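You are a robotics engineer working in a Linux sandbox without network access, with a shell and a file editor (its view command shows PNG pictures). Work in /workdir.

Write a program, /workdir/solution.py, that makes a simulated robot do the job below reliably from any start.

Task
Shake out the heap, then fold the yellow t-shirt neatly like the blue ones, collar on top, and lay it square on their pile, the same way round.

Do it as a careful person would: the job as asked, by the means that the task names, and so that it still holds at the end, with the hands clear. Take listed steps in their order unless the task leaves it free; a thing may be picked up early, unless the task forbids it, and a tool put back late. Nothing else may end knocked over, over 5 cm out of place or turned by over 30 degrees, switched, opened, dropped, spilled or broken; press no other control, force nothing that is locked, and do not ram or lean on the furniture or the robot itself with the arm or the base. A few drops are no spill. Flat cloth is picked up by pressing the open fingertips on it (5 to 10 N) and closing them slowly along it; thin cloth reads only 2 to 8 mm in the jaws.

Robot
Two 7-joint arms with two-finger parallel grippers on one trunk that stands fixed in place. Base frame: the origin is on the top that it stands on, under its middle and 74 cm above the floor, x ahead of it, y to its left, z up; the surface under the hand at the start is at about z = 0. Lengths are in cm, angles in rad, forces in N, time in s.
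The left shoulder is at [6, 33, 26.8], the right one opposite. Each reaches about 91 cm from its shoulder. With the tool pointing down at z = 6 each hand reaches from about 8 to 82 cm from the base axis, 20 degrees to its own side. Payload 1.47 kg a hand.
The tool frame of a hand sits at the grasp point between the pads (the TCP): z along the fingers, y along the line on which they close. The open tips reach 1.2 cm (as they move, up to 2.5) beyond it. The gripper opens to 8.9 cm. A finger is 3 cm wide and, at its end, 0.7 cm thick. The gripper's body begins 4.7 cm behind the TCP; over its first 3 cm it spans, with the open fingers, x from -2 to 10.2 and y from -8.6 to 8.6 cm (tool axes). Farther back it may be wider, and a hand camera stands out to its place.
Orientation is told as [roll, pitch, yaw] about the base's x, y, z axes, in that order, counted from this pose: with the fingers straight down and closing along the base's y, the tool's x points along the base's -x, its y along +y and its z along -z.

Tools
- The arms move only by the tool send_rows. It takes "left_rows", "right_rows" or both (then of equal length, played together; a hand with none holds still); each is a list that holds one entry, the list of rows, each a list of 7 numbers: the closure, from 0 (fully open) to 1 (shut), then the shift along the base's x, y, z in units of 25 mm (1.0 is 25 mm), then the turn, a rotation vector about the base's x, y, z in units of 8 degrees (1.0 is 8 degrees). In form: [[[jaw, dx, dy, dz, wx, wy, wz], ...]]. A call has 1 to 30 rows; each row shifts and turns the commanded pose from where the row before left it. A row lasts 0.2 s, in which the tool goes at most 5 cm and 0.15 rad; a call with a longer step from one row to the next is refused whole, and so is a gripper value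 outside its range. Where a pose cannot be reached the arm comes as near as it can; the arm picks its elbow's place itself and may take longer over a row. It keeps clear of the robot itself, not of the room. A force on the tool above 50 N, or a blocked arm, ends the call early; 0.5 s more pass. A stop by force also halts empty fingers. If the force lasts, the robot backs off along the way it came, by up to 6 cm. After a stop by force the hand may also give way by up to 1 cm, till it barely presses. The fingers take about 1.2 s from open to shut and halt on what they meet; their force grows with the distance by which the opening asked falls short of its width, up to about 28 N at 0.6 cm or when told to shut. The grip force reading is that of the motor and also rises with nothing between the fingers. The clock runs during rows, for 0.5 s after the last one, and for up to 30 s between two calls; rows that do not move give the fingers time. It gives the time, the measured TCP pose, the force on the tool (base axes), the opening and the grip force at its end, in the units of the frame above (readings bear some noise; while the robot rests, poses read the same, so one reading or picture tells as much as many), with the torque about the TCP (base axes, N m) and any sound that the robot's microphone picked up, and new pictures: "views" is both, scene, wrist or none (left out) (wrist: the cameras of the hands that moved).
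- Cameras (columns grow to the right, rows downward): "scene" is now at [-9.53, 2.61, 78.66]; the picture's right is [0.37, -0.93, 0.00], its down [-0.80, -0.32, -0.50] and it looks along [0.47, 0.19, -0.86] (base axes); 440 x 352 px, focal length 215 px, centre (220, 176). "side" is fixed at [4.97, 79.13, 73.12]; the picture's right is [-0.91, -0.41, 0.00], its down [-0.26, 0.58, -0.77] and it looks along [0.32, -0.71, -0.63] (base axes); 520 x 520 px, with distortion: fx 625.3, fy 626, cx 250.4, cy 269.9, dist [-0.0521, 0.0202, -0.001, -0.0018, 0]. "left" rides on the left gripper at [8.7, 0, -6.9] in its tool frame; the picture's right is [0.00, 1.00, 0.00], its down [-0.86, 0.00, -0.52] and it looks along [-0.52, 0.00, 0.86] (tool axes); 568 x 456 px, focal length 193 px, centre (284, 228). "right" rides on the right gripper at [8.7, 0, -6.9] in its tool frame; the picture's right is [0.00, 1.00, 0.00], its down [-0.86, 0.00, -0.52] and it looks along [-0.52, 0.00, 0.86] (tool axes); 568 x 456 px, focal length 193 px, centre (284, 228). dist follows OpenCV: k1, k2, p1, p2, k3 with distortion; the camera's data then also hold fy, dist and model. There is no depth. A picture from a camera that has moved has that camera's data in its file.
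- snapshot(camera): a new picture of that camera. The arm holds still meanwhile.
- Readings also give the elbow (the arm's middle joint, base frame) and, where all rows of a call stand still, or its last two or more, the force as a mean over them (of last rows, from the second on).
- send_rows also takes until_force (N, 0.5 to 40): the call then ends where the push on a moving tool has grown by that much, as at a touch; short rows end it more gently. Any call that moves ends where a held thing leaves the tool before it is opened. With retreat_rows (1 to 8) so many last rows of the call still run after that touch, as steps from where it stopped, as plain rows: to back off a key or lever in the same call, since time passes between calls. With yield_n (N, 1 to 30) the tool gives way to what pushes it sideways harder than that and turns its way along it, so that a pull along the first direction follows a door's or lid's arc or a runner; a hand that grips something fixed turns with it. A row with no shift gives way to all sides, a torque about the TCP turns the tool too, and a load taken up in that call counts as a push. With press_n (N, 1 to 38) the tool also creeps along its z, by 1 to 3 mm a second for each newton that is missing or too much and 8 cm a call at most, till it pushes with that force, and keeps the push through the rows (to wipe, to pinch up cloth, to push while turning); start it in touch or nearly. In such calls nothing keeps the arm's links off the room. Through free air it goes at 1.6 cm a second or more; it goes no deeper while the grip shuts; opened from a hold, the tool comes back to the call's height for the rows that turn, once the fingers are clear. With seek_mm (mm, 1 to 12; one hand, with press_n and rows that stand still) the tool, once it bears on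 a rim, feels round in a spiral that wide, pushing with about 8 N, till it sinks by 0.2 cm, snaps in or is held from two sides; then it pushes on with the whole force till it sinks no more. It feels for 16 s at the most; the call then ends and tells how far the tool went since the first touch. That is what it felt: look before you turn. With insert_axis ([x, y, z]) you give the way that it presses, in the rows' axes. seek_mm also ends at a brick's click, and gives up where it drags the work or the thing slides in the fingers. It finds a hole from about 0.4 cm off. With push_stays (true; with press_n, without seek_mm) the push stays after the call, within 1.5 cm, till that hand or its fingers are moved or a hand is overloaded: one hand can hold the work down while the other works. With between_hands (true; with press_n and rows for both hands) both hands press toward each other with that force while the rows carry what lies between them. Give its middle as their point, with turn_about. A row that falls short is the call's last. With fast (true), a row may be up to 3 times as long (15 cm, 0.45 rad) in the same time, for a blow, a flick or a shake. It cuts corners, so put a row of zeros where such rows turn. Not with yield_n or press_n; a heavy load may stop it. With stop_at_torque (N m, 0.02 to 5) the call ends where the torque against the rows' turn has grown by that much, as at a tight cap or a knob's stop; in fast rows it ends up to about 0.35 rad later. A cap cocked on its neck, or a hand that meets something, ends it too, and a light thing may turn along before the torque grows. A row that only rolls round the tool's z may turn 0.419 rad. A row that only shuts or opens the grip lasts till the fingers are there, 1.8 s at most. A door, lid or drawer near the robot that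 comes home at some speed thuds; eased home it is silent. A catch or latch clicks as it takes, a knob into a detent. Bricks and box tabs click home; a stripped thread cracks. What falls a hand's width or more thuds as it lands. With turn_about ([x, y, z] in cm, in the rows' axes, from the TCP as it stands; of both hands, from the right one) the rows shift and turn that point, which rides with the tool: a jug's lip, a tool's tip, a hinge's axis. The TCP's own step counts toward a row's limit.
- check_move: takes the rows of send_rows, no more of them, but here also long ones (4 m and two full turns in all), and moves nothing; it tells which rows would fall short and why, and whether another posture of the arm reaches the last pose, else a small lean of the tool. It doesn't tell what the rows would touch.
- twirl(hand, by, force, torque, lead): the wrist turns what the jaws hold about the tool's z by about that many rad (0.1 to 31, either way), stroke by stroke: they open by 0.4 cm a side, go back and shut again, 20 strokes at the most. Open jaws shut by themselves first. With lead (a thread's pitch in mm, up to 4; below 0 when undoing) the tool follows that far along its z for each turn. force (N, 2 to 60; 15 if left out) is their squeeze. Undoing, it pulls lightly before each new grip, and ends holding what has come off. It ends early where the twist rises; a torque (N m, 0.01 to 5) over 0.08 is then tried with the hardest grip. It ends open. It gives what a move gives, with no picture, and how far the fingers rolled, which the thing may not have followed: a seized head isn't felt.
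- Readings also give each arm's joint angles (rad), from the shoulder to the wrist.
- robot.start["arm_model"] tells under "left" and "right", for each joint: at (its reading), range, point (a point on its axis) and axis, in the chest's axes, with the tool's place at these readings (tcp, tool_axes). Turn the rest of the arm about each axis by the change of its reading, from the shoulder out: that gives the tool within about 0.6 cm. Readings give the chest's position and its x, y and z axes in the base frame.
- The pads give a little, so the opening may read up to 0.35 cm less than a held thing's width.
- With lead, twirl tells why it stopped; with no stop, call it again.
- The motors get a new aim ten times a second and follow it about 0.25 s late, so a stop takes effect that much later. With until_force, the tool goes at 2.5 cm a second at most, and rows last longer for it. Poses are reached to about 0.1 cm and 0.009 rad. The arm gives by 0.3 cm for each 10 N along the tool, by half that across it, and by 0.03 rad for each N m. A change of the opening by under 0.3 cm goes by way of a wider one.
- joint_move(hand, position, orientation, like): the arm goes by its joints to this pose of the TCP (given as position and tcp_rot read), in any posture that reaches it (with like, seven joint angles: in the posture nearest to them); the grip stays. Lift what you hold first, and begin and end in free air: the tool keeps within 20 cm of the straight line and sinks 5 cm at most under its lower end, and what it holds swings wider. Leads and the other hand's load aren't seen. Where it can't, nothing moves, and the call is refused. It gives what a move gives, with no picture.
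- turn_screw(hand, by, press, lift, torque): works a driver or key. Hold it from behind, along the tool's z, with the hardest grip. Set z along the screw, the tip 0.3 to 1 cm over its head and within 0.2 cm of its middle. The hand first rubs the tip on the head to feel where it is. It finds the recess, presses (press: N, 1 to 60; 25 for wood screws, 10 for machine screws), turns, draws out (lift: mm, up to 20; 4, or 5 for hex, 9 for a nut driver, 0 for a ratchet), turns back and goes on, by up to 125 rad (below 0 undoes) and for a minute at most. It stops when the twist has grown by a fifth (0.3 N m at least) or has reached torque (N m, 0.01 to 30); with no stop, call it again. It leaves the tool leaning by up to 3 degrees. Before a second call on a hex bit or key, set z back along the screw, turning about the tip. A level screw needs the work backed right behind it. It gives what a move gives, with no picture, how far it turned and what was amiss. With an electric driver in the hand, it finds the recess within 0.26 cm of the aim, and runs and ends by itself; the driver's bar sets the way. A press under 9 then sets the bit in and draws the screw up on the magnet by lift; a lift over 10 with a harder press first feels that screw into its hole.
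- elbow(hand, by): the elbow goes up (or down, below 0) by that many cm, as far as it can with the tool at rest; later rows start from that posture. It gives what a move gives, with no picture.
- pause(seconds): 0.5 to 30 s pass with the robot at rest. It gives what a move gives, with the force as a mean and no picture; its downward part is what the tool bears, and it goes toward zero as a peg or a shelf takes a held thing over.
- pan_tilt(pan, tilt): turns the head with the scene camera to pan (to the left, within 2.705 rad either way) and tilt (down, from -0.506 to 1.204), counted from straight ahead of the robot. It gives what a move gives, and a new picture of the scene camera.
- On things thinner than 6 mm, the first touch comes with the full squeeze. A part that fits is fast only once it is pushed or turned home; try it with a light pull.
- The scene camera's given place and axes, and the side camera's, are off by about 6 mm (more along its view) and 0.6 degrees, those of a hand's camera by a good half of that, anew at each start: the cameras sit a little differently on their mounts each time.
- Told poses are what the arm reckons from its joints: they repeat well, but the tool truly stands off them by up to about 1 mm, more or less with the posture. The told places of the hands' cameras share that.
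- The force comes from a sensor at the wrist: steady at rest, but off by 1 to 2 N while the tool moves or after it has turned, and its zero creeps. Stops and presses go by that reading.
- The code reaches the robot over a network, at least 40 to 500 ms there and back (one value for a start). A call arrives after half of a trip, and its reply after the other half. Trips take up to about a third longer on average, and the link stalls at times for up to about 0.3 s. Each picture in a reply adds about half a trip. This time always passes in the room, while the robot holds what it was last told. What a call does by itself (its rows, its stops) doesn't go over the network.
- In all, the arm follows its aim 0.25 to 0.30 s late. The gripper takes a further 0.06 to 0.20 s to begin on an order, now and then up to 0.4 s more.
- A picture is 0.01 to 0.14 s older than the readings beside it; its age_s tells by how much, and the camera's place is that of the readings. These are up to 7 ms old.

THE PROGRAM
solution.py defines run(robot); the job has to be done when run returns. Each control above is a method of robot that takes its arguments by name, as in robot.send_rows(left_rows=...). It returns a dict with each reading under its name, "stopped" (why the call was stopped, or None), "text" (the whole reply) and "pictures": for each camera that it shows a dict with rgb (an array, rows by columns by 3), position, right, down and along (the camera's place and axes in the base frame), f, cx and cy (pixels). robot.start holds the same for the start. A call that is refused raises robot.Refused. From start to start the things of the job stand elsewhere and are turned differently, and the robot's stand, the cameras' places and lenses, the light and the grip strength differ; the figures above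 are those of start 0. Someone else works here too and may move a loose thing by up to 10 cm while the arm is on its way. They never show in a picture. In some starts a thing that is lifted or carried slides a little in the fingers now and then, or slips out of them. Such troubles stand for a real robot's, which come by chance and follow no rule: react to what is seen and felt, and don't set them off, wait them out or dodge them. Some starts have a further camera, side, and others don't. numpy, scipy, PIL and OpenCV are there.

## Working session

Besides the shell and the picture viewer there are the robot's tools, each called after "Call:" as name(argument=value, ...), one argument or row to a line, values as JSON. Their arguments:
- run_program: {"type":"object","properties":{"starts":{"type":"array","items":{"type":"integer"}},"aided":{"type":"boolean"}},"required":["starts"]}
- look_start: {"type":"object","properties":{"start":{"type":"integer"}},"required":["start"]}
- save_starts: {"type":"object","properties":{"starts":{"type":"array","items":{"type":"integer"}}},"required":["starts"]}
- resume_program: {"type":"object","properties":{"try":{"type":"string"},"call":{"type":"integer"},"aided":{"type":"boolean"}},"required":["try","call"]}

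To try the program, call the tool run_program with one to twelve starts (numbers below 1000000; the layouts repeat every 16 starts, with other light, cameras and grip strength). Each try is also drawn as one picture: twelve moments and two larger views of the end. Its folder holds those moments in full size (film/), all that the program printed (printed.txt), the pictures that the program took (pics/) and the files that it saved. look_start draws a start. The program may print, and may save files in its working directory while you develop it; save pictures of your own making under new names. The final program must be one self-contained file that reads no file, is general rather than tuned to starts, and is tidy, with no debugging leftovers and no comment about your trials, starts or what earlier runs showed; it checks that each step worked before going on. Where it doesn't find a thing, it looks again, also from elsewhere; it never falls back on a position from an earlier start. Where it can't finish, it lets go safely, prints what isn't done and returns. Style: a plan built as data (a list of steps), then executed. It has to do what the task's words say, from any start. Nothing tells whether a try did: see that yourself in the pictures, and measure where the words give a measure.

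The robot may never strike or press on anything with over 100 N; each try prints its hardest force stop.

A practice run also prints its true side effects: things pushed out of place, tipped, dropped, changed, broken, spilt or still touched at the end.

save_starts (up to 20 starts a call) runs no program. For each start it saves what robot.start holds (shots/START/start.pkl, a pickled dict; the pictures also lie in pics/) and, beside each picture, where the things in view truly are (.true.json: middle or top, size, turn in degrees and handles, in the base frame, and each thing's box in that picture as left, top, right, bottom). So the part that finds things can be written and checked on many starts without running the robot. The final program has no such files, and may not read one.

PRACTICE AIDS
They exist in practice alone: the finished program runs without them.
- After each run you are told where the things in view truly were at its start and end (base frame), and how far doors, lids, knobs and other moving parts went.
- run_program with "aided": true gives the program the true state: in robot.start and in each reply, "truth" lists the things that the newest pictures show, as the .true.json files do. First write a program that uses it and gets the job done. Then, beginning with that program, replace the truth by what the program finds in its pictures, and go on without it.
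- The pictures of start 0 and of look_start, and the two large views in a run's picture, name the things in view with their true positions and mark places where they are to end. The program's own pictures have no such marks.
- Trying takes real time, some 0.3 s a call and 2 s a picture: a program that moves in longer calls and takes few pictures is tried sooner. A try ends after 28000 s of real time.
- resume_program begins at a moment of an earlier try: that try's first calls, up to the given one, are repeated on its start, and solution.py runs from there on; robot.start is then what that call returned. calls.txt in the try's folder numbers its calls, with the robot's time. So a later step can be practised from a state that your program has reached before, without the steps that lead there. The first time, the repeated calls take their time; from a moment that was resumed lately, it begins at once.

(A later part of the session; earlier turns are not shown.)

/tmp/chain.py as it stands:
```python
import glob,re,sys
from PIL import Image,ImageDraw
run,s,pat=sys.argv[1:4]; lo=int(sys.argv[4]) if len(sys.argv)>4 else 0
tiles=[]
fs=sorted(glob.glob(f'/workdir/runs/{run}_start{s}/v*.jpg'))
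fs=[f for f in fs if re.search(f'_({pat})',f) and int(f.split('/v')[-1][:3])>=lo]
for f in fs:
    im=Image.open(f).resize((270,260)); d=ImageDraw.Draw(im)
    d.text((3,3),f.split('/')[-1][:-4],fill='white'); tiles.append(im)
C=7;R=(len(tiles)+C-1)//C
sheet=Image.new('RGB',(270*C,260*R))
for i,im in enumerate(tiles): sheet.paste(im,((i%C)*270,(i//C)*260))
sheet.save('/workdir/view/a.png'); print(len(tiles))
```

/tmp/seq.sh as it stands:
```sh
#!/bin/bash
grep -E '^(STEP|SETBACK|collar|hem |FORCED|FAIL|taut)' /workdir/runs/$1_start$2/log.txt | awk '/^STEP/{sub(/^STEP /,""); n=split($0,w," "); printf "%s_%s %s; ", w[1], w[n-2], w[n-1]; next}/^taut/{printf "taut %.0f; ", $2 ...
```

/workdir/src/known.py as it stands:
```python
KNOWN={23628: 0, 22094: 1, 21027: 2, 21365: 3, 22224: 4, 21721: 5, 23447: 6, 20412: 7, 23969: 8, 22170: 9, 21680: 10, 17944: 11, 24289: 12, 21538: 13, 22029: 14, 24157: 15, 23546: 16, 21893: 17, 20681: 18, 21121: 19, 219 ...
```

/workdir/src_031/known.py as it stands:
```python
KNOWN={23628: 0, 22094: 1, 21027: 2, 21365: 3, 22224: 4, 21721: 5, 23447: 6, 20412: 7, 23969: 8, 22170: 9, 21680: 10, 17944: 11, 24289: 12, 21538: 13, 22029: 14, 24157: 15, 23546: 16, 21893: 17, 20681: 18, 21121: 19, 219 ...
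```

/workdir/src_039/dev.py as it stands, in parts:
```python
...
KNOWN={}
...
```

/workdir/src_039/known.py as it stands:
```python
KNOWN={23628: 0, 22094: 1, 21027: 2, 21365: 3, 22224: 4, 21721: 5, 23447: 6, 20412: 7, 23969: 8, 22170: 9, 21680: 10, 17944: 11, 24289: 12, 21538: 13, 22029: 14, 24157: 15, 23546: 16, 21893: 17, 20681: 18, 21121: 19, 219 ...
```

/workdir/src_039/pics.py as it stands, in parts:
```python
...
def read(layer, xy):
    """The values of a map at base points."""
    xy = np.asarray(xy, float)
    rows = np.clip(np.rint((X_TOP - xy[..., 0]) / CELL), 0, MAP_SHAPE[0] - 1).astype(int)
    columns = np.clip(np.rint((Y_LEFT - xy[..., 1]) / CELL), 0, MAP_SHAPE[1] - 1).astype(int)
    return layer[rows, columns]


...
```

Call:
save_starts(
  starts=[64,72,76,80,88,92,65,66],
)

```text
shots/64: start.pkl, pics/000_scene.true.json, pics/000_right.true.json, pics/000_left.true.json, pics/000_side.true.json
shots/72: start.pkl, pics/000_scene.true.json, pics/000_right.true.json, pics/000_left.true.json, pics/000_side.true.json
shots/76: start.pkl, pics/000_scene.true.json, pics/000_right.true.json, pics/000_left.true.json, pics/000_side.true.json
shots/80: start.pkl, pics/000_scene.true.json, pics/000_right.true.json, pics/000_left.true.json, pics/000_side.true.json
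shots/88: start.pkl, pics/000_scene.true.json, pics/000_right.true.json, pics/000_left.true.json, pics/000_side.true.json
shots/92: start.pkl, pics/000_scene.true.json, pics/000_right.true.json, pics/000_left.true.json, pics/000_side.true.json
shots/65: start.pkl, pics/000_scene.true.json, pics/000_right.true.json, pics/000_left.true.json, pics/000_side.true.json
shots/66: start.pkl, pics/000_scene.true.json, pics/000_right.true.json, pics/000_left.true.json, pics/000_side.true.json
```

```bash
cd /workdir; python3 tools/known.py >/dev/null; cat > src/var.py <<'E'
DEFAULT={'stop':'fold in the right side'}
BY_START={64:{'first':0.0},72:{'first':1.3},76:{'first':2.6},80:{'first':3.9},88:{'first':5.1},92:{'first':1.9},65:{'first':0.6},66:{'first':2.2}}
E
sed -i 's/^LIMIT=.*/LIMIT=3000/' src/dev.py; tools/dev.sh; python3 -c "
exec(open('src/known.py').read()); print(sorted(KNOWN.values()))"
```

```text
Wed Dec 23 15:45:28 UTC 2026
[0, 1, 2, 3, 4, 5, 6, 7, 8, 9, 10, 11, 12, 13, 14, 15, 16, 17, 18, 19, 20, 21, 22, 23, 24, 25, 26, 27, 28, 29, 30, 31, 32, 33, 34, 35, 36, 39, 40, 41, 42, 44, 46, 47, 48, 49, 50, 51, 52, 53, 54, 55, 56, 57, 58, 60, 64, 65, 66, 72, 76, 80, 88, 92]
```

Call:
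run_program(
  starts=[64,72,76,80,88,92,65,66],
  aided=true,
)

```text
start 64: the program ran to its end; ended at 388 s after 152 calls; force stops 0; side effects: none; picture: runs/041_start64/film.png
truly, at the start (base frame, cm): yellow t-shirt middle [29.7, 24.7, 3.5], its own corners (two of the hem, then the upper outer ends) [[28.8, 29.5, 0.1], [30.7, 24.5, 0.1], [23.0, 15.1, 0.1], [25.2, 23.2, 0.1]], the middle of its top edge [26.6, 22.5, 5.8], 16% lying open; red link lead middle [44.8, -2.0, 0.3]; blue link lead middle [34.8, 0.0, 0.2]; red barrel plug middle [47.0, -9.3, 0.6], turned -176.0 degrees; red barrel plug middle [42.6, -9.3, 0.6], turned -3.0 degrees; blue barrel plug middle [37.0, -9.3, 0.6], turned 180.0 degrees; blue barrel plug middle [32.6, -9.3, 0.6], turned 0.0 degrees; white link lead middle [24.8, -2.5, 0.3]; white barrel plug middle [27.0, -9.3, 0.6], turned -176.0 degrees; white barrel plug middle [22.6, -9.3, 0.6], turned -4.0 degrees
truly, at the end (base frame, cm): yellow t-shirt middle [43.8, 29.9, 0.5], its own corners (two of the hem, then the upper outer ends) [[71.6, 43.2, 0.2], [66.4, 9.4, 0.4], [31.1, 15.2, 0.1], [35.6, 48.1, 0.1]], the middle of its top edge [22.2, 33.8, 0.2], 93% lying open; blue barrel plug middle [32.6, -9.3, 0.6], turned 0.0 degrees; blue barrel plug middle [37.0, -9.3, 0.6], turned 180.0 degrees; white barrel plug middle [27.0, -9.3, 0.6], turned -176.0 degrees; white barrel plug middle [22.6, -9.3, 0.6], turned -4.0 degrees; red barrel plug middle [42.6, -9.3, 0.6], turned -3.0 degrees; red barrel plug middle [47.0, -9.3, 0.6], turned -176.0 degrees; white link lead middle [24.8, -2.5, 0.3]; blue link lead middle [34.8, 0.0, 0.2]
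pick up the heap: the shirt is no longer where it was seen
take its lowest corner: the shirt hangs too short for both hands
see that it lies flat: the shirt is creased

start 72: the program ran to its end; ended at 477 s after 203 calls; force stops 0; side effects: none; picture: runs/041_start72/film.png
truly, at the start (base frame, cm): yellow t-shirt middle [25.2, 34.9, 3.5], its own corners (two of the hem, then the upper outer ends) [[23.3, 39.4, 0.1], [26.2, 35.0, 0.1], [20.7, 24.1, 0.1], [21.1, 32.5, 0.1]], the middle of its top edge [22.6, 32.1, 5.8], 16% lying open; blue barrel plug middle [37.0, 0.7, 0.6], turned 180.0 degrees; red barrel plug middle [42.6, 0.7, 0.6], turned -3.0 degrees; blue link lead middle [34.8, 10.0, 0.2]; red link lead middle [44.8, 8.0, 0.3]; blue barrel plug middle [32.6, 0.7, 0.6], turned 0.0 degrees; red barrel plug middle [47.0, 0.7, 0.6], turned -176.0 degrees; white barrel plug middle [27.0, 0.7, 0.6], turned -175.0 degrees; white link lead middle [24.8, 7.5, 0.3]; white barrel plug middle [22.6, 0.7, 0.6], turned -4.0 degrees
truly, at the end (base frame, cm): yellow t-shirt middle [44.0, 32.1, 0.5], its own corners (two of the hem, then the upper outer ends) [[71.7, 45.9, 0.2], [66.2, 11.9, 0.2], [30.4, 15.9, 0.1], [37.2, 50.4, 0.1]], the middle of its top edge [22.2, 35.4, 0.2], 93% lying open; blue barrel plug middle [32.6, 0.7, 0.6], turned -2.0 degrees; blue barrel plug middle [37.0, 0.7, 0.6], turned -1.0 degrees; white barrel plug middle [27.0, 0.7, 0.6], turned -175.0 degrees; wiring chart middle [61.2, -30.0, 13.3], turned -90.0 degrees; white barrel plug middle [22.6, 0.7, 0.6], turned -4.0 degrees
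see that it lies flat: the shirt lies with its front up
lay it out by the sleeves: the right arm fell short
see that it lies flat: the shirt is creased

start 76: the program ran to its end; ended at 509 s after 216 calls; force stops 0; side effects: none; picture: runs/041_start76/film.png
truly, at the start (base frame, cm): yellow t-shirt middle [25.8, 37.3, 3.5], its own corners (two of the hem, then the upper outer ends) [[24.5, 42.0, 0.1], [26.8, 37.2, 0.1], [19.8, 27.2, 0.1], [21.4, 35.5, 0.1]], the middle of its top edge [22.8, 34.9, 5.8], 17% lying open; red barrel plug middle [47.0, 0.7, 0.6], turned -176.0 degrees; red barrel plug middle [42.6, 0.7, 0.6], turned -3.0 degrees; red link lead middle [44.8, 8.0, 0.3]; blue barrel plug middle [37.0, 0.7, 0.6], turned 180.0 degrees; blue barrel plug middle [32.6, 0.7, 0.6], turned 0.0 degrees; blue link lead middle [34.8, 10.0, 0.2]; white barrel plug middle [27.0, 0.7, 0.6], turned -176.0 degrees; white link lead middle [24.8, 7.5, 0.3]; wiring chart middle [61.2, -30.0, 13.3], turned -90.0 degrees; white barrel plug middle [22.6, 0.7, 0.6], turned -4.0 degrees
truly, at the end (base frame, cm): yellow t-shirt middle [44.2, 31.3, 0.4], its own corners (two of the hem, then the upper outer ends) [[71.8, 45.6, 0.2], [66.4, 12.1, 0.2], [31.5, 14.8, 0.1], [36.4, 50.1, 0.1]], the middle of its top edge [22.2, 34.2, 0.2], 96% lying open; blue barrel plug middle [32.6, 0.7, 0.6], turned 0.0 degrees; white barrel plug middle [27.0, 0.7, 0.6], turned -176.0 degrees; blue barrel plug middle [37.0, 0.7, 0.6], turned -1.0 degrees; wiring chart middle [61.2, -30.0, 13.3], turned -90.0 degrees
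pick up the heap: the shirt is no longer where it was seen
lay it out by the sleeves: the collar does not lie free
lay it out by the sleeves: the sleeves cannot both be taken
see that it lies flat: a corner of the hem is turned in

start 80: the program ran to its end; ended at 366 s after 144 calls; force stops 0; side effects: none; picture: runs/041_start80/film.png
truly, at the start (base frame, cm): yellow t-shirt middle [29.7, 24.7, 3.5], its own corners (two of the hem, then the upper outer ends) [[28.8, 29.5, 0.1], [30.7, 24.5, 0.1], [22.9, 15.1, 0.1], [25.2, 23.3, 0.1]], the middle of its top edge [26.5, 22.5, 5.8], 16% lying open; blue link lead middle [34.8, 0.0, 0.2]; red link lead middle [44.8, -2.0, 0.3]; blue barrel plug middle [37.0, -9.3, 0.6], turned 180.0 degrees; red barrel plug middle [42.6, -9.3, 0.6], turned -3.0 degrees; blue barrel plug middle [32.6, -9.3, 0.6], turned 0.0 degrees; red barrel plug middle [47.0, -9.3, 0.6], turned -176.0 degrees; white link lead middle [24.8, -2.5, 0.3]; white barrel plug middle [27.0, -9.3, 0.6], turned -175.0 degrees; white barrel plug middle [22.6, -9.3, 0.6], turned -4.0 degrees
truly, at the end (base frame, cm): yellow t-shirt middle [43.9, 30.0, 0.4], its own corners (two of the hem, then the upper outer ends) [[71.3, 43.6, 0.2], [66.2, 9.6, 0.5], [32.9, 14.6, 0.2], [37.4, 47.7, 0.1]], the middle of its top edge [21.9, 33.0, 0.2], 94% lying open; blue barrel plug middle [32.6, -9.3, 0.6], turned 0.0 degrees; white barrel plug middle [27.0, -9.3, 0.6], turned -175.0 degrees; blue barrel plug middle [37.0, -9.3, 0.6], turned 180.0 degrees; white barrel plug middle [22.6, -9.3, 0.6], turned -4.0 degrees; red barrel plug middle [42.6, -9.3, 0.6], turned -3.0 degrees; red barrel plug middle [47.0, -9.3, 0.6],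 turned -176.0 degrees; white link lead middle [24.8, -2.5, 0.3]; blue link lead middle [34.8, 0.0, 0.2]
lay it out by the sleeves: the collar does not lie free

start 88: the program ran to its end; ended at 565 s after 228 calls; force stops 0; side effects: wt tee is still touched; picture: runs/041_start88/film.png
truly, at the start (base frame, cm): yellow t-shirt middle [25.2, 34.9, 3.5], its own corners (two of the hem, then the upper outer ends) [[23.3, 39.4, 0.1], [26.2, 35.0, 0.1], [20.7, 24.1, 0.1], [21.1, 32.5, 0.1]], the middle of its top edge [22.6, 32.1, 5.8], 16% lying open; red barrel plug middle [47.0, 0.7, 0.6], turned -176.0 degrees; red barrel plug middle [42.6, 0.7, 0.6], turned -3.0 degrees; red link lead middle [44.8, 8.0, 0.3]; blue barrel plug middle [37.0, 0.7, 0.6], turned 180.0 degrees; blue barrel plug middle [32.6, 0.7, 0.6], turned 0.0 degrees; blue link lead middle [34.8, 10.0, 0.2]; white barrel plug middle [27.0, 0.7, 0.6], turned -175.0 degrees; white link lead middle [24.8, 7.5, 0.3]; white barrel plug middle [22.6, 0.7, 0.6], turned -4.0 degrees; wiring chart middle [61.2, -30.0, 13.3], turned -90.0 degrees
truly, at the end (base frame, cm): yellow t-shirt middle [57.0, 21.3, 7.3], its own corners (two of the hem, then the upper outer ends) [[38.4, 30.4, 1.0], [47.4, 25.4, 4.4], [62.4, 17.6, 24.5], [52.7, 26.2, 0.1]], the middle of its top edge [61.9, 11.0, 6.4], 21% lying open; blue link lead middle [34.8, 10.0, 0.2]; red link lead middle [44.8, 8.0, 0.3]; white link lead middle [24.8, 7.5, 0.3]; red barrel plug middle [42.6, 0.7, 0.6], turned -3.0 degrees; blue barrel plug middle [37.0, 0.7, 0.6], turned 180.0 degrees; red barrel plug middle [47.0, 0.7, 0.6], turned -176.0 degrees; blue barrel plug middle [32.6, 0.7, 0.6], turned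 0.0 degrees; white barrel plug middle [27.0, 0.7, 0.6], turned -175.0 degrees; white barrel plug middle [22.6, 0.7, 0.6], turned -4.0 degrees
take its lowest corner: the shirt hangs too short for both hands
lay it out by the sleeves: the collar does not lie free
lay it out by the sleeves: the sleeves cannot both be taken
see that it lies flat: the shirt lies with its front up

start 92: the program ran to its end; ended at 560 s after 234 calls; force stops 0; side effects: none; picture: runs/041_start92/film.png
truly, at the start (base frame, cm): yellow t-shirt middle [25.8, 37.3, 3.5], its own corners (two of the hem, then the upper outer ends) [[24.5, 42.0, 0.1], [26.8, 37.2, 0.1], [19.8, 27.2, 0.1], [21.4, 35.5, 0.1]], the middle of its top edge [22.8, 34.9, 5.8], 17% lying open; blue barrel plug middle [37.0, 0.7, 0.6], turned 180.0 degrees; red barrel plug middle [42.6, 0.7, 0.6], turned -3.0 degrees; blue barrel plug middle [32.6, 0.7, 0.6], turned 0.0 degrees; blue link lead middle [34.8, 10.0, 0.2]; red link lead middle [44.8, 8.0, 0.3]; red barrel plug middle [47.0, 0.7, 0.6], turned -176.0 degrees; white barrel plug middle [27.0, 0.7, 0.6], turned -175.0 degrees; white link lead middle [24.8, 7.5, 0.3]; white barrel plug middle [22.6, 0.7, 0.6], turned -4.0 degrees
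truly, at the end (base frame, cm): yellow t-shirt middle [38.0, 40.9, 0.6], its own corners (two of the hem, then the upper outer ends) [[57.0, 63.5, 0.2], [56.2, 30.7, 0.2], [30.7, 17.4, 0.1], [27.5, 63.8, 1.1]], the middle of its top edge [30.8, 35.9, 0.6], 77% lying open; white link lead middle [24.8, 7.5, 0.3]; blue link lead middle [34.8, 10.0, 0.2]; white barrel plug middle [27.0, 0.7, 0.6], turned -175.0 degrees; white barrel plug middle [22.6, 0.7, 0.6], turned -4.0 degrees; blue barrel plug middle [32.6, 0.7, 0.6], turned 180.0 degrees; red link lead middle [44.8, 8.0, 0.3]; blue barrel plug middle [37.0, 0.7, 0.6], turned -179.0 degrees; red barrel plug middle [42.6, 0.7, 0.6], turned -3.0 degrees; folded blue t-shirt middle [14.8, 99.0, 4.0], turned -111.0 degrees; folded blue t-shirt middle [15.8, 99.3, 1.9], turned -114.0 degrees; pile board middle [15.4, 99.1, 0.5], turned -113.0 degrees
lay it out by the sleeves: the collar does not lie free
lay it out by the sleeves: the collar does not lie free
see that it lies flat: the shirt lies with its front up

start 65: the program ran to its end; ended at 333 s after 131 calls; force stops 0; side effects: none; picture: runs/041_start65/film.png
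truly, at the start (base frame, cm): yellow t-shirt middle [31.2, 6.6, 3.5], its own corners (two of the hem, then the upper outer ends) [[28.0, 10.3, 0.1], [32.1, 6.9, 0.1], [29.9, -5.0, 0.1], [27.9, 3.2, 0.1]], the middle of its top edge [29.5, 3.2, 5.8], 16% lying open; red link lead middle [39.8, -22.0, 0.3]; blue link lead middle [29.8, -20.0, 0.2]; red barrel plug middle [37.6, -29.3, 0.6], turned -3.0 degrees; red barrel plug middle [42.0, -29.3, 0.6], turned -176.0 degrees; blue barrel plug middle [32.0, -29.3, 0.6], turned 180.0 degrees; blue barrel plug middle [27.6, -29.3, 0.6], turned 0.0 degrees; white link lead middle [19.8, -22.5, 0.3]; white barrel plug middle [22.0, -29.3, 0.6], turned -175.0 degrees; white barrel plug middle [17.6, -29.3, 0.6], turned -4.0 degrees
truly, at the end (base frame, cm): yellow t-shirt middle [40.8, 9.3, 0.4], its own corners (two of the hem, then the upper outer ends) [[66.8, 26.4, 0.6], [65.0, -8.8, 0.6], [29.0, -6.3, 0.2], [31.1, 27.6, 0.1]], the middle of its top edge [18.7, 9.7, 0.2], 93% lying open; blue barrel plug middle [32.0, -29.3, 0.6], turned 180.0 degrees; blue barrel plug middle [27.6, -29.3, 0.6], turned 0.0 degrees; red barrel plug middle [37.6, -29.3, 0.6], turned -3.0 degrees; red barrel plug middle [42.0, -29.3, 0.6], turned -176.0 degrees; white barrel plug middle [22.0, -29.3, 0.6], turned -175.0 degrees; blue link lead middle [29.8, -20.0, 0.2]; red link lead middle [39.8, -22.0, 0.3]; white barrel plug middle [17.6, -29.3, 0.6], turned -4.0 degrees; white link lead middle [19.8, -22.5, 0.3]
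pick up the heap: stopped in row 4 (left hand): the held thing left the tool; the commanded pose is now the measured one
pick up the heap: the shirt is no longer where it was seen

start 66: the program ran to its end; ended at 543 s after 228 calls; force stops 0; side effects: none; picture: runs/041_start66/film.png
truly, at the start (base frame, cm): yellow t-shirt middle [29.2, -0.6, 3.5], its own corners (two of the hem, then the upper outer ends) [[25.1, 2.1, 0.1], [30.0, 0.0, 0.1], [31.3, -12.1, 0.1], [27.1, -4.8, 0.1]], the middle of its top edge [28.5, -4.4, 5.8], 16% lying open; red link lead middle [39.8, -27.0, 0.3]; blue link lead middle [29.8, -25.0, 0.2]; red barrel plug middle [42.0, -34.3, 0.6], turned -176.0 degrees; red barrel plug middle [37.6, -34.3, 0.6], turned -3.0 degrees; blue barrel plug middle [32.0, -34.3, 0.6], turned 180.0 degrees; blue barrel plug middle [27.6, -34.3, 0.6], turned 0.0 degrees; white link lead middle [19.8, -27.5, 0.3]; white barrel plug middle [22.0, -34.3, 0.6], turned -175.0 degrees; white barrel plug middle [17.6, -34.3, 0.6], turned -4.0 degrees
truly, at the end (base frame, cm): yellow t-shirt middle [38.9, 5.3, 0.4], its own corners (two of the hem, then the upper outer ends) [[66.3, 19.2, 0.2], [61.6, -15.6, 0.8], [25.0, -11.1, 0.2], [30.7, 23.4, 0.1]], the middle of its top edge [17.0, 8.5, 0.2], 95% lying open; blue barrel plug middle [32.0, -34.3, 0.6], turned 180.0 degrees; blue barrel plug middle [27.6, -34.3, 0.6], turned 0.0 degrees; red barrel plug middle [37.6, -34.3, 0.6], turned -3.0 degrees; white barrel plug middle [22.0, -34.3, 0.6], turned -175.0 degrees; red barrel plug middle [42.0, -34.3, 0.6], turned -176.0 degrees; blue link lead middle [29.8, -25.0, 0.2]; red link lead middle [39.8, -27.0, 0.3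]; white barrel plug middle [17.6, -34.3, 0.6], turned -4.0 degrees; white link lead middle [19.8, -27.5, 0.3]
take its lowest corner: the shirt hangs too short for both hands
lay it flat by the hem: the hem does not lie open
see that it lies flat: the shirt lies with its front up
see that it lies flat: a side is drawn in
```

```bash
cd /workdir; for s in 72 76 88 92 65 66; do echo "== $s"; /tmp/seq.sh 041 $s | cut -c1-420; done; grep -B8 -A6 'fell short' runs/041_start72/log.txt | grep -v ' T ' | cut -c1-250 | head -30
```

```text
== 72
look_table @0; have_way @8; pick_heap @8; shake_out @17; trail_table @19; pick_heap @23; shake_out @33; trail_table @35; take_corner @36; lay_corner @44; taut 50; [hem 34.8 0.65 1137 0.22] lay_sleeves @53; [collar <53.0 56.8 -147.3deg 0.0x34.6> 0.34 1138.375] taut 54; lay_hem @68; [hem 31.5 0.9 1252 0.01] taut 31; see_flat @83; 
 >> see that it lies flat the shirt lies with its front up
have_way @88; pick_heap @88; shake_out @96; trail_table @98; pick_heap @101; shake_out @109; trail_table @111; take_corner @112; lay_corner @120; taut 48; [hem 24.6 0.63 1098 -0.51] lay_sleeves @129; [collar <42.3 21.5 121.2deg 0.0x34.6> 0.24 1090.5625] 
 >> lay it out by the sleeves the right arm fell short
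lay_sleeves @137; [collar <43.1 22.0 124.8deg 0.0x34.6> 0.21 1091.1875] taut 49; lay_hem @152; [hem 32.5 0.92 1408 0.12] taut 32; see_flat @167; 
 >> see that it lies flat the shirt is creased
lay_sleeves @172; taut 41; lay_hem @186; [hem 33.2 0.93 1430 -0.12] taut 32; see_flat @200; [FAIL TimeoutError('dev stop') Traceback (most recent call la] 
== 76
look_table @0; have_way @8; pick_heap @8; 
 >> pick up the heap the shirt is no longer where it was seen
pick_heap @15; shake_out @23; trail_table @26; pick_heap @30; shake_out @40; trail_table @42; take_corner @43; lay_corner @51; taut 52; [hem 24.6 0.59 781 0.23] lay_sleeves @60; [collar <38.2 24.6 129.0deg 0.0x35.0> 0.57 778.25] 
 >> lay it out by the sleeves the collar does not lie free
have_way @64; pick_heap @64; shake_out @72; trail_table @74; pick_heap @77; shake_out @86; trail_table @88; take_corner @89; lay_corner @97; taut 56; [hem 34.6 0.69 1235 0.25] lay_sleeves @106; [collar <54.3 60.1 -147.0deg 0.0x35.0> 0.18 1229.125] 
 >> lay it out by the sleeves the sleeves cannot both be taken
have_way @110; pick_heap @110; shake_out @118; trail_table @120; pick_heap @123; shake_out @132; trail_table @134; take_corner @135; lay_corner @143; taut 54; [hem 24.2 0.67 1005 -0.35] lay_sleeves @152; [collar <45.5 28.1 129.4deg 0.0x35.0> 0.23 1002.3125] taut 51; lay_hem @166; [hem 33.6 0.95 1411 0.07] taut 33; see_flat @180; 
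 >> see that it lies flat a corner of the hem is turned in
lay_sleeves @185; taut 43; lay_hem @199; [hem 33.7 0.92 1635 -0.2] taut 33; see_flat @213; [FAIL TimeoutError('dev stop') Traceback (most recent call la] 
== 88
look_table @0; have_way @8; pick_heap @8; shake_out @16; trail_table @18; pick_heap @22; shake_out @32; trail_table @34; take_corner @35; 
 >> take its lowest corner the shirt hangs too short for both hands
shake_out @42; trail_table @44; pick_heap @47; shake_out @55; trail_table @57; take_corner @58; lay_corner @69; taut 40; [hem 34.5 0.8 848 0.57] lay_sleeves @78; [collar <25.5 36.8 -2.8deg 0.0x35.4> 0.49 844.375] 
 >> lay it out by the sleeves the collar does not lie free
have_way @82; pick_heap @82; shake_out @90; trail_table @92; pick_heap @95; shake_out @103; trail_table @105; take_corner @106; lay_corner @114; taut 57; [hem 24.0 0.68 992 0.0] lay_sleeves @123; [collar <50.4 64.3 -138.7deg 0.0x35.4> 0.27 998.25] 
 >> lay it out by the sleeves the sleeves cannot both be taken
have_way @127; pick_heap @127; shake_out @135; trail_table @137; pick_heap @140; shake_out @148; trail_table @150; take_corner @151; lay_corner @159; taut 49; [hem 24.6 0.65 930 -0.42] lay_sleeves @168; [collar <42.9 27.5 125.1deg 0.0x35.4> 0.26 927.0] taut 43; lay_hem @182; [hem 32.2 0.86 1379 0.24] taut 33; see_flat @197; 
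 >> see that it lies flat the shirt lies with its front up
have_way @201; pick_heap @201; shake_out @209; trail_table @211; pick_heap @214; shake_out @222; trail_table @224; take_corner @225; [FAIL TimeoutError('dev limit') ^^^^^^^^^^^^^^^^^^^^^^^^^^^^^] 
== 92
look_table @0; have_way @8; pick_heap @8; shake_out @17; trail_table @19; pick_heap @23; shake_out @33; trail_table @35; take_corner @36; lay_corner @44; taut 45; [hem 33.1 0.79 975 0.34] lay_sleeves @53; [collar <39.2 23.4 118.8deg 0.0x35.0> 0.49 977.4375] 
 >> lay it out by the sleeves the collar does not lie free
have_way @57; pick_heap @57; shake_out @65; trail_table @67; pick_heap @70; shake_out @78; trail_table @80; take_corner @81; lay_corner @89; taut 51; [hem 30.8 0.84 713 0.54] lay_sleeves @98; [collar <45.5 61.4 -144.4deg 0.0x35.0> 0.57 712.1875] 
 >> lay it out by the sleeves the collar does not lie free
have_way @102; pick_heap @102; shake_out @110; trail_table @112; pick_heap @115; shake_out @124; trail_table @126; take_corner @127; lay_corner @135; taut 55; [hem 34.1 0.71 1070 0.22] lay_sleeves @144; [collar <51.3 57.5 -151.7deg 0.0x35.0> 0.33 1070.6875] taut 54; lay_hem @159; [hem 34.3 0.95 1290 0.05] taut 34; see_flat @174; 
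 >> see that it lies flat the shirt lies with its front up
have_way @179; pick_heap @179; shake_out @187; trail_table @189; pick_heap @192; shake_out @200; trail_table @202; take_corner @203; lay_corner @212; taut 52; [hem 24.5 0.63 1027 -0.52] lay_sleeves @221; [collar <38.3 23.2 123.0deg 0.0x35.0> 0.37 1026.125] taut 44; [FAIL TimeoutError('dev limit') ~~~~~~~~^^^^^^^] 
== 65
look_table @0; have_way @13; pick_heap @13; 
 >> pick up the heap stopped in row 4 (left hand): the held thing left the tool; the commanded
pick_heap @33; 
 >> pick up the heap the shirt is no longer where it was seen
pick_heap @55; shake_out @64; trail_table @66; pick_heap @70; shake_out @81; trail_table @83; take_corner @84; lay_corner @92; taut 48; [hem 23.6 0.64 1065 -0.5] lay_sleeves @101; [collar <40.4 5.5 127.1deg 0.0x35.4> 0.2 1069.75] taut 45; lay_hem @115; [hem 32.9 0.92 1073 -0.09] taut 31; see_flat @128; [FAIL TimeoutError('dev stop') Traceback (most recent call la] 
== 66
look_table @0; have_way @7; pick_heap @7; shake_out @17; trail_table @19; pick_heap @23; shake_out @33; trail_table @35; take_corner @36; 
 >> take its lowest corner the shirt hangs too short for both hands
shake_out @44; trail_table @46; pick_heap @49; shake_out @57; trail_table @59; take_corner @60; lay_corner @71; taut 37; [hem 37.7 0.77 683 0.25] lay_sleeves @80; [collar <33.5 -9.9 108.2deg 0.0x35.3> 0.4 679.0] taut 34; lay_hem @95; [hem 16.5 0.57 1175 -0.02] 
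 >> lay it flat by the hem the hem does not lie open
lay_sleeves @99; taut 44; lay_hem @113; [hem 31.7 0.91 1047 0.21] taut 32; see_flat @126; 
 >> see that it lies flat the shirt lies with its front up
have_way @132; pick_heap @132; shake_out @142; trail_table @144; take_corner @145; lay_corner @157; taut 45; [hem 22.3 0.52 957 0.16] lay_sleeves @166; [collar <32.4 -11.7 104.5deg 0.0x35.3> 0.39 957.5625] taut 41; lay_hem @180; [hem 28.0 0.83 1232 0.13] taut 27; see_flat @193; 
 >> see that it lies flat a side is drawn in
lay_sleeves @198; taut 44; lay_hem @212; [hem 33.0 0.94 1424 -0.02] taut 31; see_flat @225; [FAIL TimeoutError('dev stop') Traceback (most recent call la] 
off right [4.16 0.27] [22.7 16.3 13. ] right hand out of reach, approached as far as the arm can: row 21 (row 21: joint 1 at its end (1 is at the shoulder); short by 2.2 cm and 0.14 rad)
  #133 r1708 t310.7  L[57.7 46.9 16.8] F[1.7 0.2 -1.2] o4.44 j -0.2 0.3 -1.1 ez54 R[23.7 12.9 17.8] F[-0.1 0.5 0.0] o4.49 j 3.1 -0.7 -0.3 ez49
elbow right 0.86
  #134 r1709 t312.1  L[58.4 46.9 16.1] F[1.7 0.4 -1.0] o4.23 j -0.2 0.3 -1.1 ez53 R[23.6 12.9 17.7] F[-0.2 0.2 0.1] o4.23 j 3.1 -0.7 -0.3 ez49
off left [0.9  0.02] [59. 47. 13.] right hand out of reach, approached as far as the arm can: row 1 (row 1: joint 1 at its end (1 is at the shoulder); short by 2.1 cm and 0.14 rad)
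off right [4.16 0.27] [22.7 16.3 13. ] right hand out of reach, approached as far as the arm can: row 1 (row 1: joint 1 at its end (1 is at the shoulder); short by 2.1 cm and 0.14 rad)
  #135 r1710 t313.0  L[58.4 46.9 16.1] F[1.8 0.6 -1.2] o4.23 j -0.2 0.3 -1.1 ez53 R[23.6 12.9 17.7] F[-0.1 0.2 0.2] o4.23 j 3.1 -0.7 -0.3 ez49
elbow right 0.77
SETBACK lay it out by the sleeves the right arm fell short
  #136 r1710 t314.4  L[58.4 46.9 16.1] F[1.7 0.5 -1.0] o6.23 j -0.2 0.3 -1.1 ez53 R[23.7 12.9 17.7] F[-0.2 0.4 0.0] o6.23 j 3.1 -0.7 -0.2 ez48
  #137 r1711 t315.2  L[58.4 46.9 20.5] F[1.4 0.3 -1.2] o6.23 j -0.2 0.3 -1.1 ez54 R[23.7 12.8 20.5] F[-0.5 0.1 0.0] o6.23 j 3.0 -0.7 -0.3 ez49
STEP lay it out by the sleeves @137 r1711
  #138 r1714 t319.8  L[29.4 39.9 44.5] F[1.4 0.3 -1.7] o8.88 j -0.4 -0.8 -0.4 ez50 R[32.0 -18.1 40.5] F[-0.1 0.4 -0.1] o8.65 j 1.6 -0.8 1.7 ez51
  #139 r1715 t321.5  L[29.4 39.9 44.5] F[1.5 0.4 -1.9] o8.88 j -0.4 -0.8 -0.4 ez50 R[32.1 -18.1 40.5] F[0.3 0.4 0.0] o8.65 j 0.6 -0.6 1.3 ez54
elbow right 0.69
```

```bash
cd /workdir; python3 /tmp/chain.py 041 88 'heap|line|diag|open|flat'; cp view/a.png view/b.png; python3 /tmp/chain.py 041 92 'heap|line|diag|open|flat'; python3 -c "
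from PIL import Image
a,b=Image.open('view/b.png'),Image.open('view/a.png'); s=Image.new('RGB',(a.width,a.height+b.height)); s.paste(a,(0,0)); s.paste(b,(0,a.height)); s.save('view/a.png')"
```

```text
18
18
```

View /workdir/view/a.png

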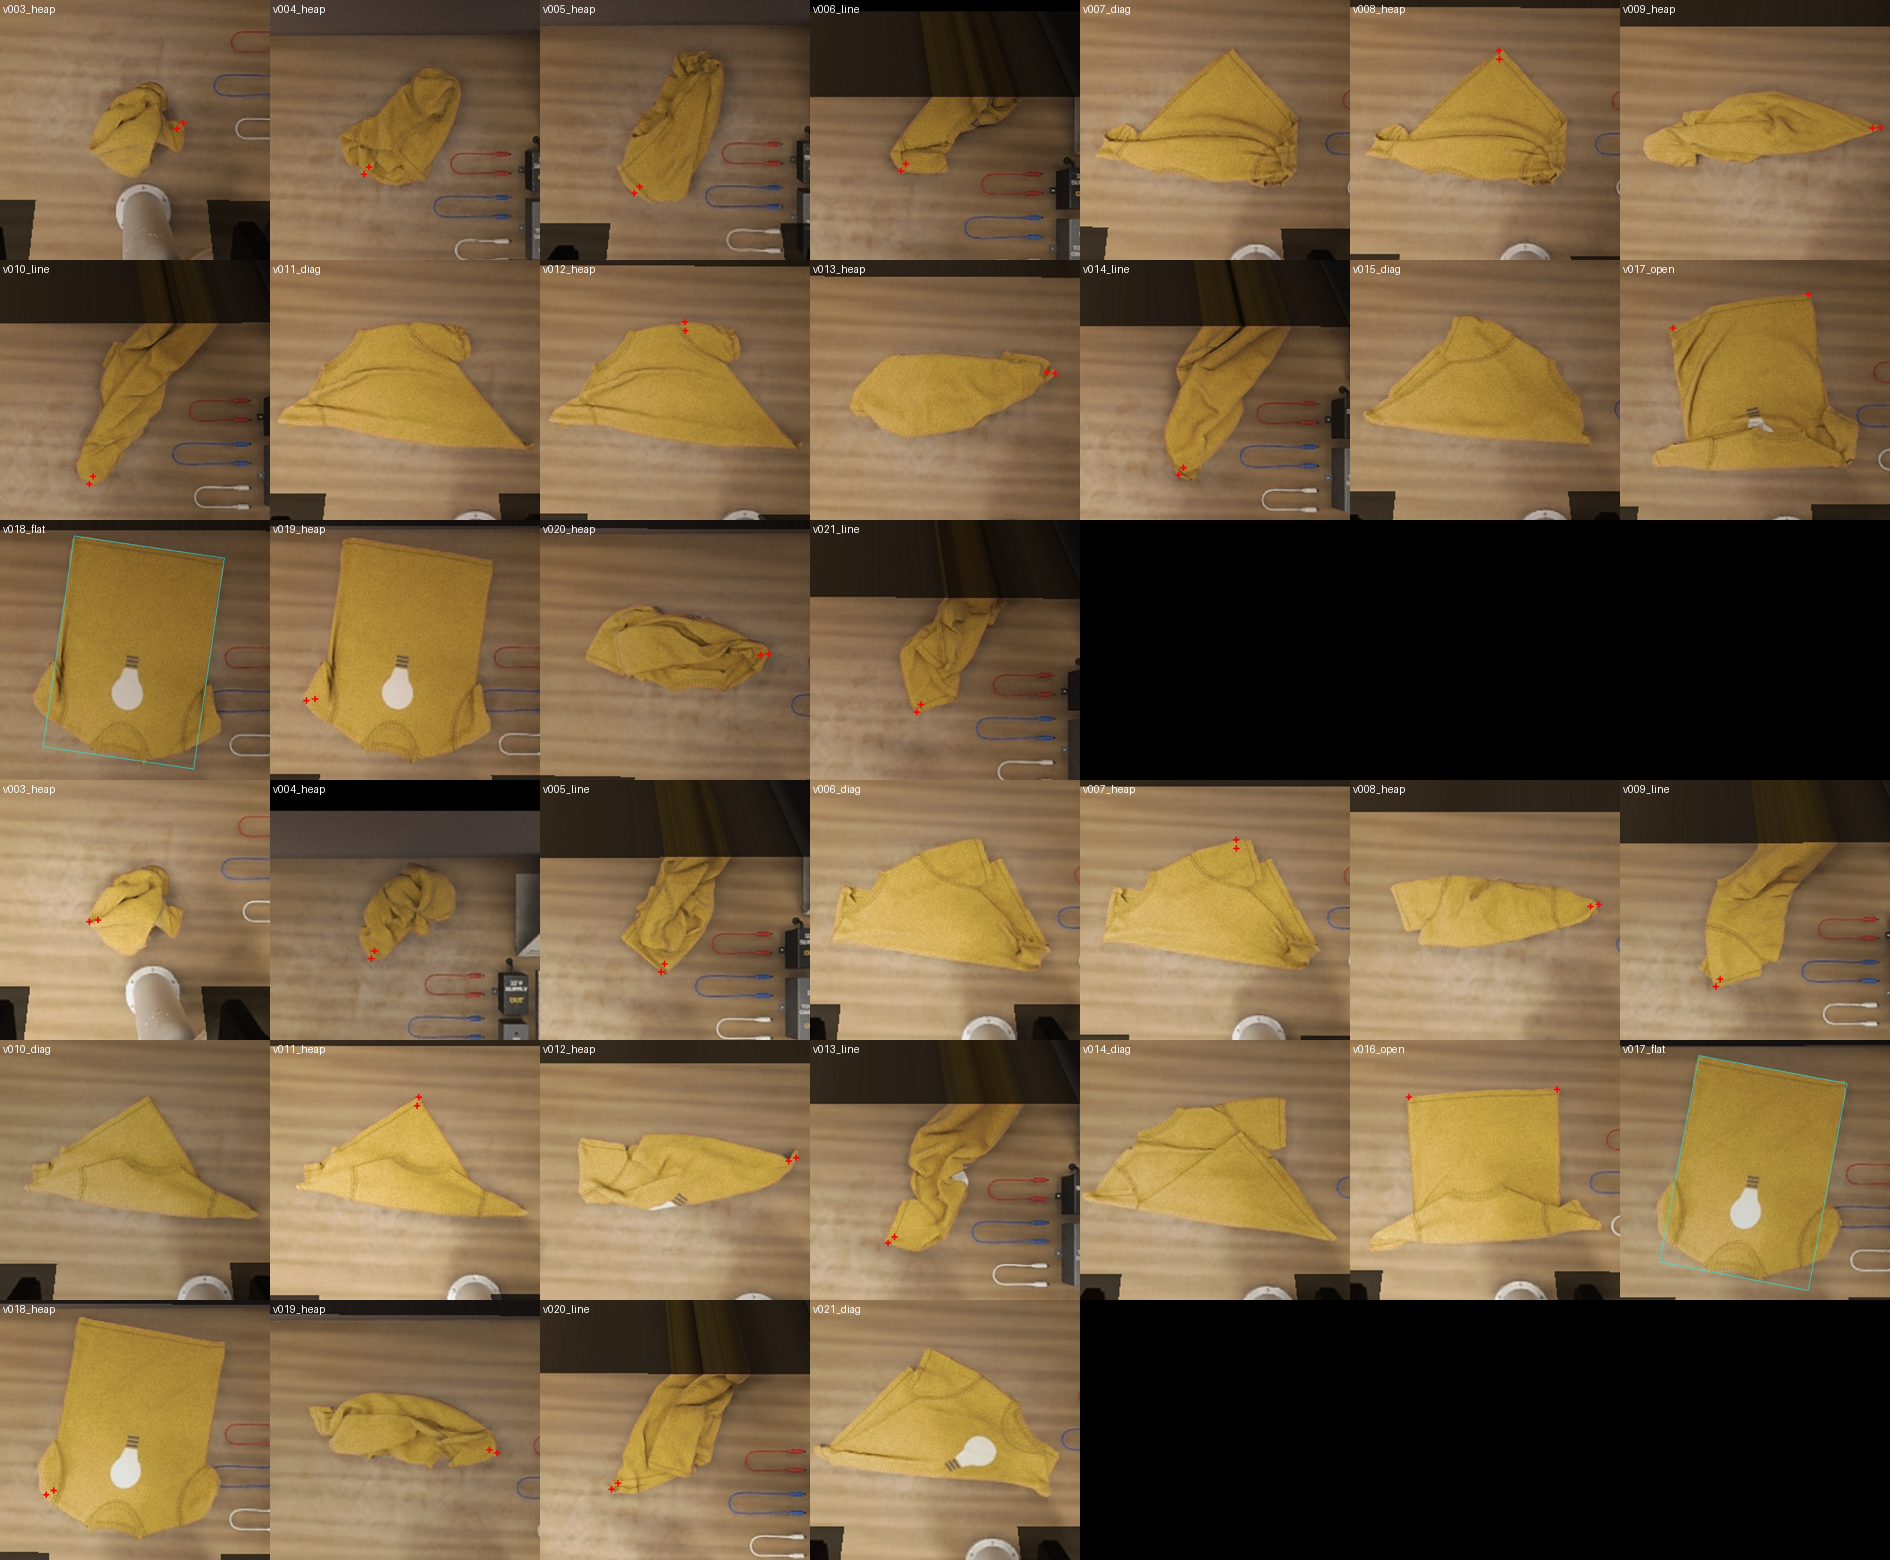

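```bash
cd /workdir; grep -B12 -A3 'held thing left' runs/041_start65/log.txt | grep -v ' T ' | cut -c1-270 | head -30
```

```text
elbow left 1.42
  #25 r79 t59.2  L[22.3 4.5 50.4] F[0.4 0.8 0.2] o8.87 j 0.5 -0.5 0.9 ez55 R[32.1 -17.9 40.6] F[0.2 -0.6 -0.1] o8.87 j -0.0 -0.6 1.0 ez54
  #26 r85 t65.0  L[29.2 81.3 15.4] F[0.5 0.6 -0.1] o4.25 j 1.0 -0.7 0.1 ez48 R[32.1 -17.8 40.6] F[0.5 -0.2 -0.1] o8.87 j -0.0 -0.6 1.0 ez54
  #27 r87 t66.8  L[29.3 81.3 15.4] F[0.6 0.8 0.1] o4.25 j 1.8 -0.3 -0.4 ez53 R[32.1 -17.8 40.6] F[0.4 -0.4 0.0] o8.87 j -0.0 -0.6 1.0 ez54
elbow left 0.73
       B fold 12.1 61.7 4.0 -21.0
       B fold 13.1 62.0 1.9 -24.0
       B pile 12.8 61.8 0.5 -22.0
  #29 r90 t68.5  L[29.3 81.3 4.6] F[0.4 0.8 0.0] o4.25 j 1.6 -0.5 -0.2 ez50 R[32.1 -17.8 40.6] F[0.3 -0.5 0.1] o8.87 j -0.0 -0.6 1.0 ez54
  #30 r92 t69.9  L[29.3 81.4 2.4] F[-1.4 -2.1 7.9] o4.28 j 1.6 -0.6 -0.2 ez49 R[32.1 -17.8 40.6] F[0.4 -0.2 0.0] o8.87 j -0.0 -0.6 1.0 ez54
  #31 r96 t72.6 stopped in row 4 (left hand): the held thing left the tool; the commanded pose is now the measured one L[29.5 81.4 2.6] F[0.6 0.5 0.7] o2.24 j 1.6 -0.6 -0.2 ez49 R[32.1 -17.8 40.6] F[0.3 -0.3 0.0] o8.87 j -0.0 -0.6 1.0 ez54
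off left [0.21 0.  ] [29.4 81.4 -0.1] stopped in row 4 (left hand): the held thing left the tool; the commanded pose is now the measured one
SETBACK pick up the heap stopped in row 4 (left hand): the held thing left the tool; the commanded pose is now the measured one
  #32 r97 t73.9  L[29.5 81.5 2.5] F[0.3 0.8 0.0] o6.26 j 1.6 -0.6 -0.2 ez49 R[32.1 -17.8 40.6] F[0.4 0.0 -0.1] o8.87 j -0.0 -0.6 1.0 ez54
  #33 r99 t75.4  L[29.5 81.4 20.4] F[0.3 0.5 -0.6] o6.26 j 1.5 -0.3 -0.3 ez54 R[32.1 -17.8 40.6] F[0.5 0.0 -0.1] o8.87 j -0.0 -0.6 1.0 ez54
STEP pick up the heap @33 r99
```

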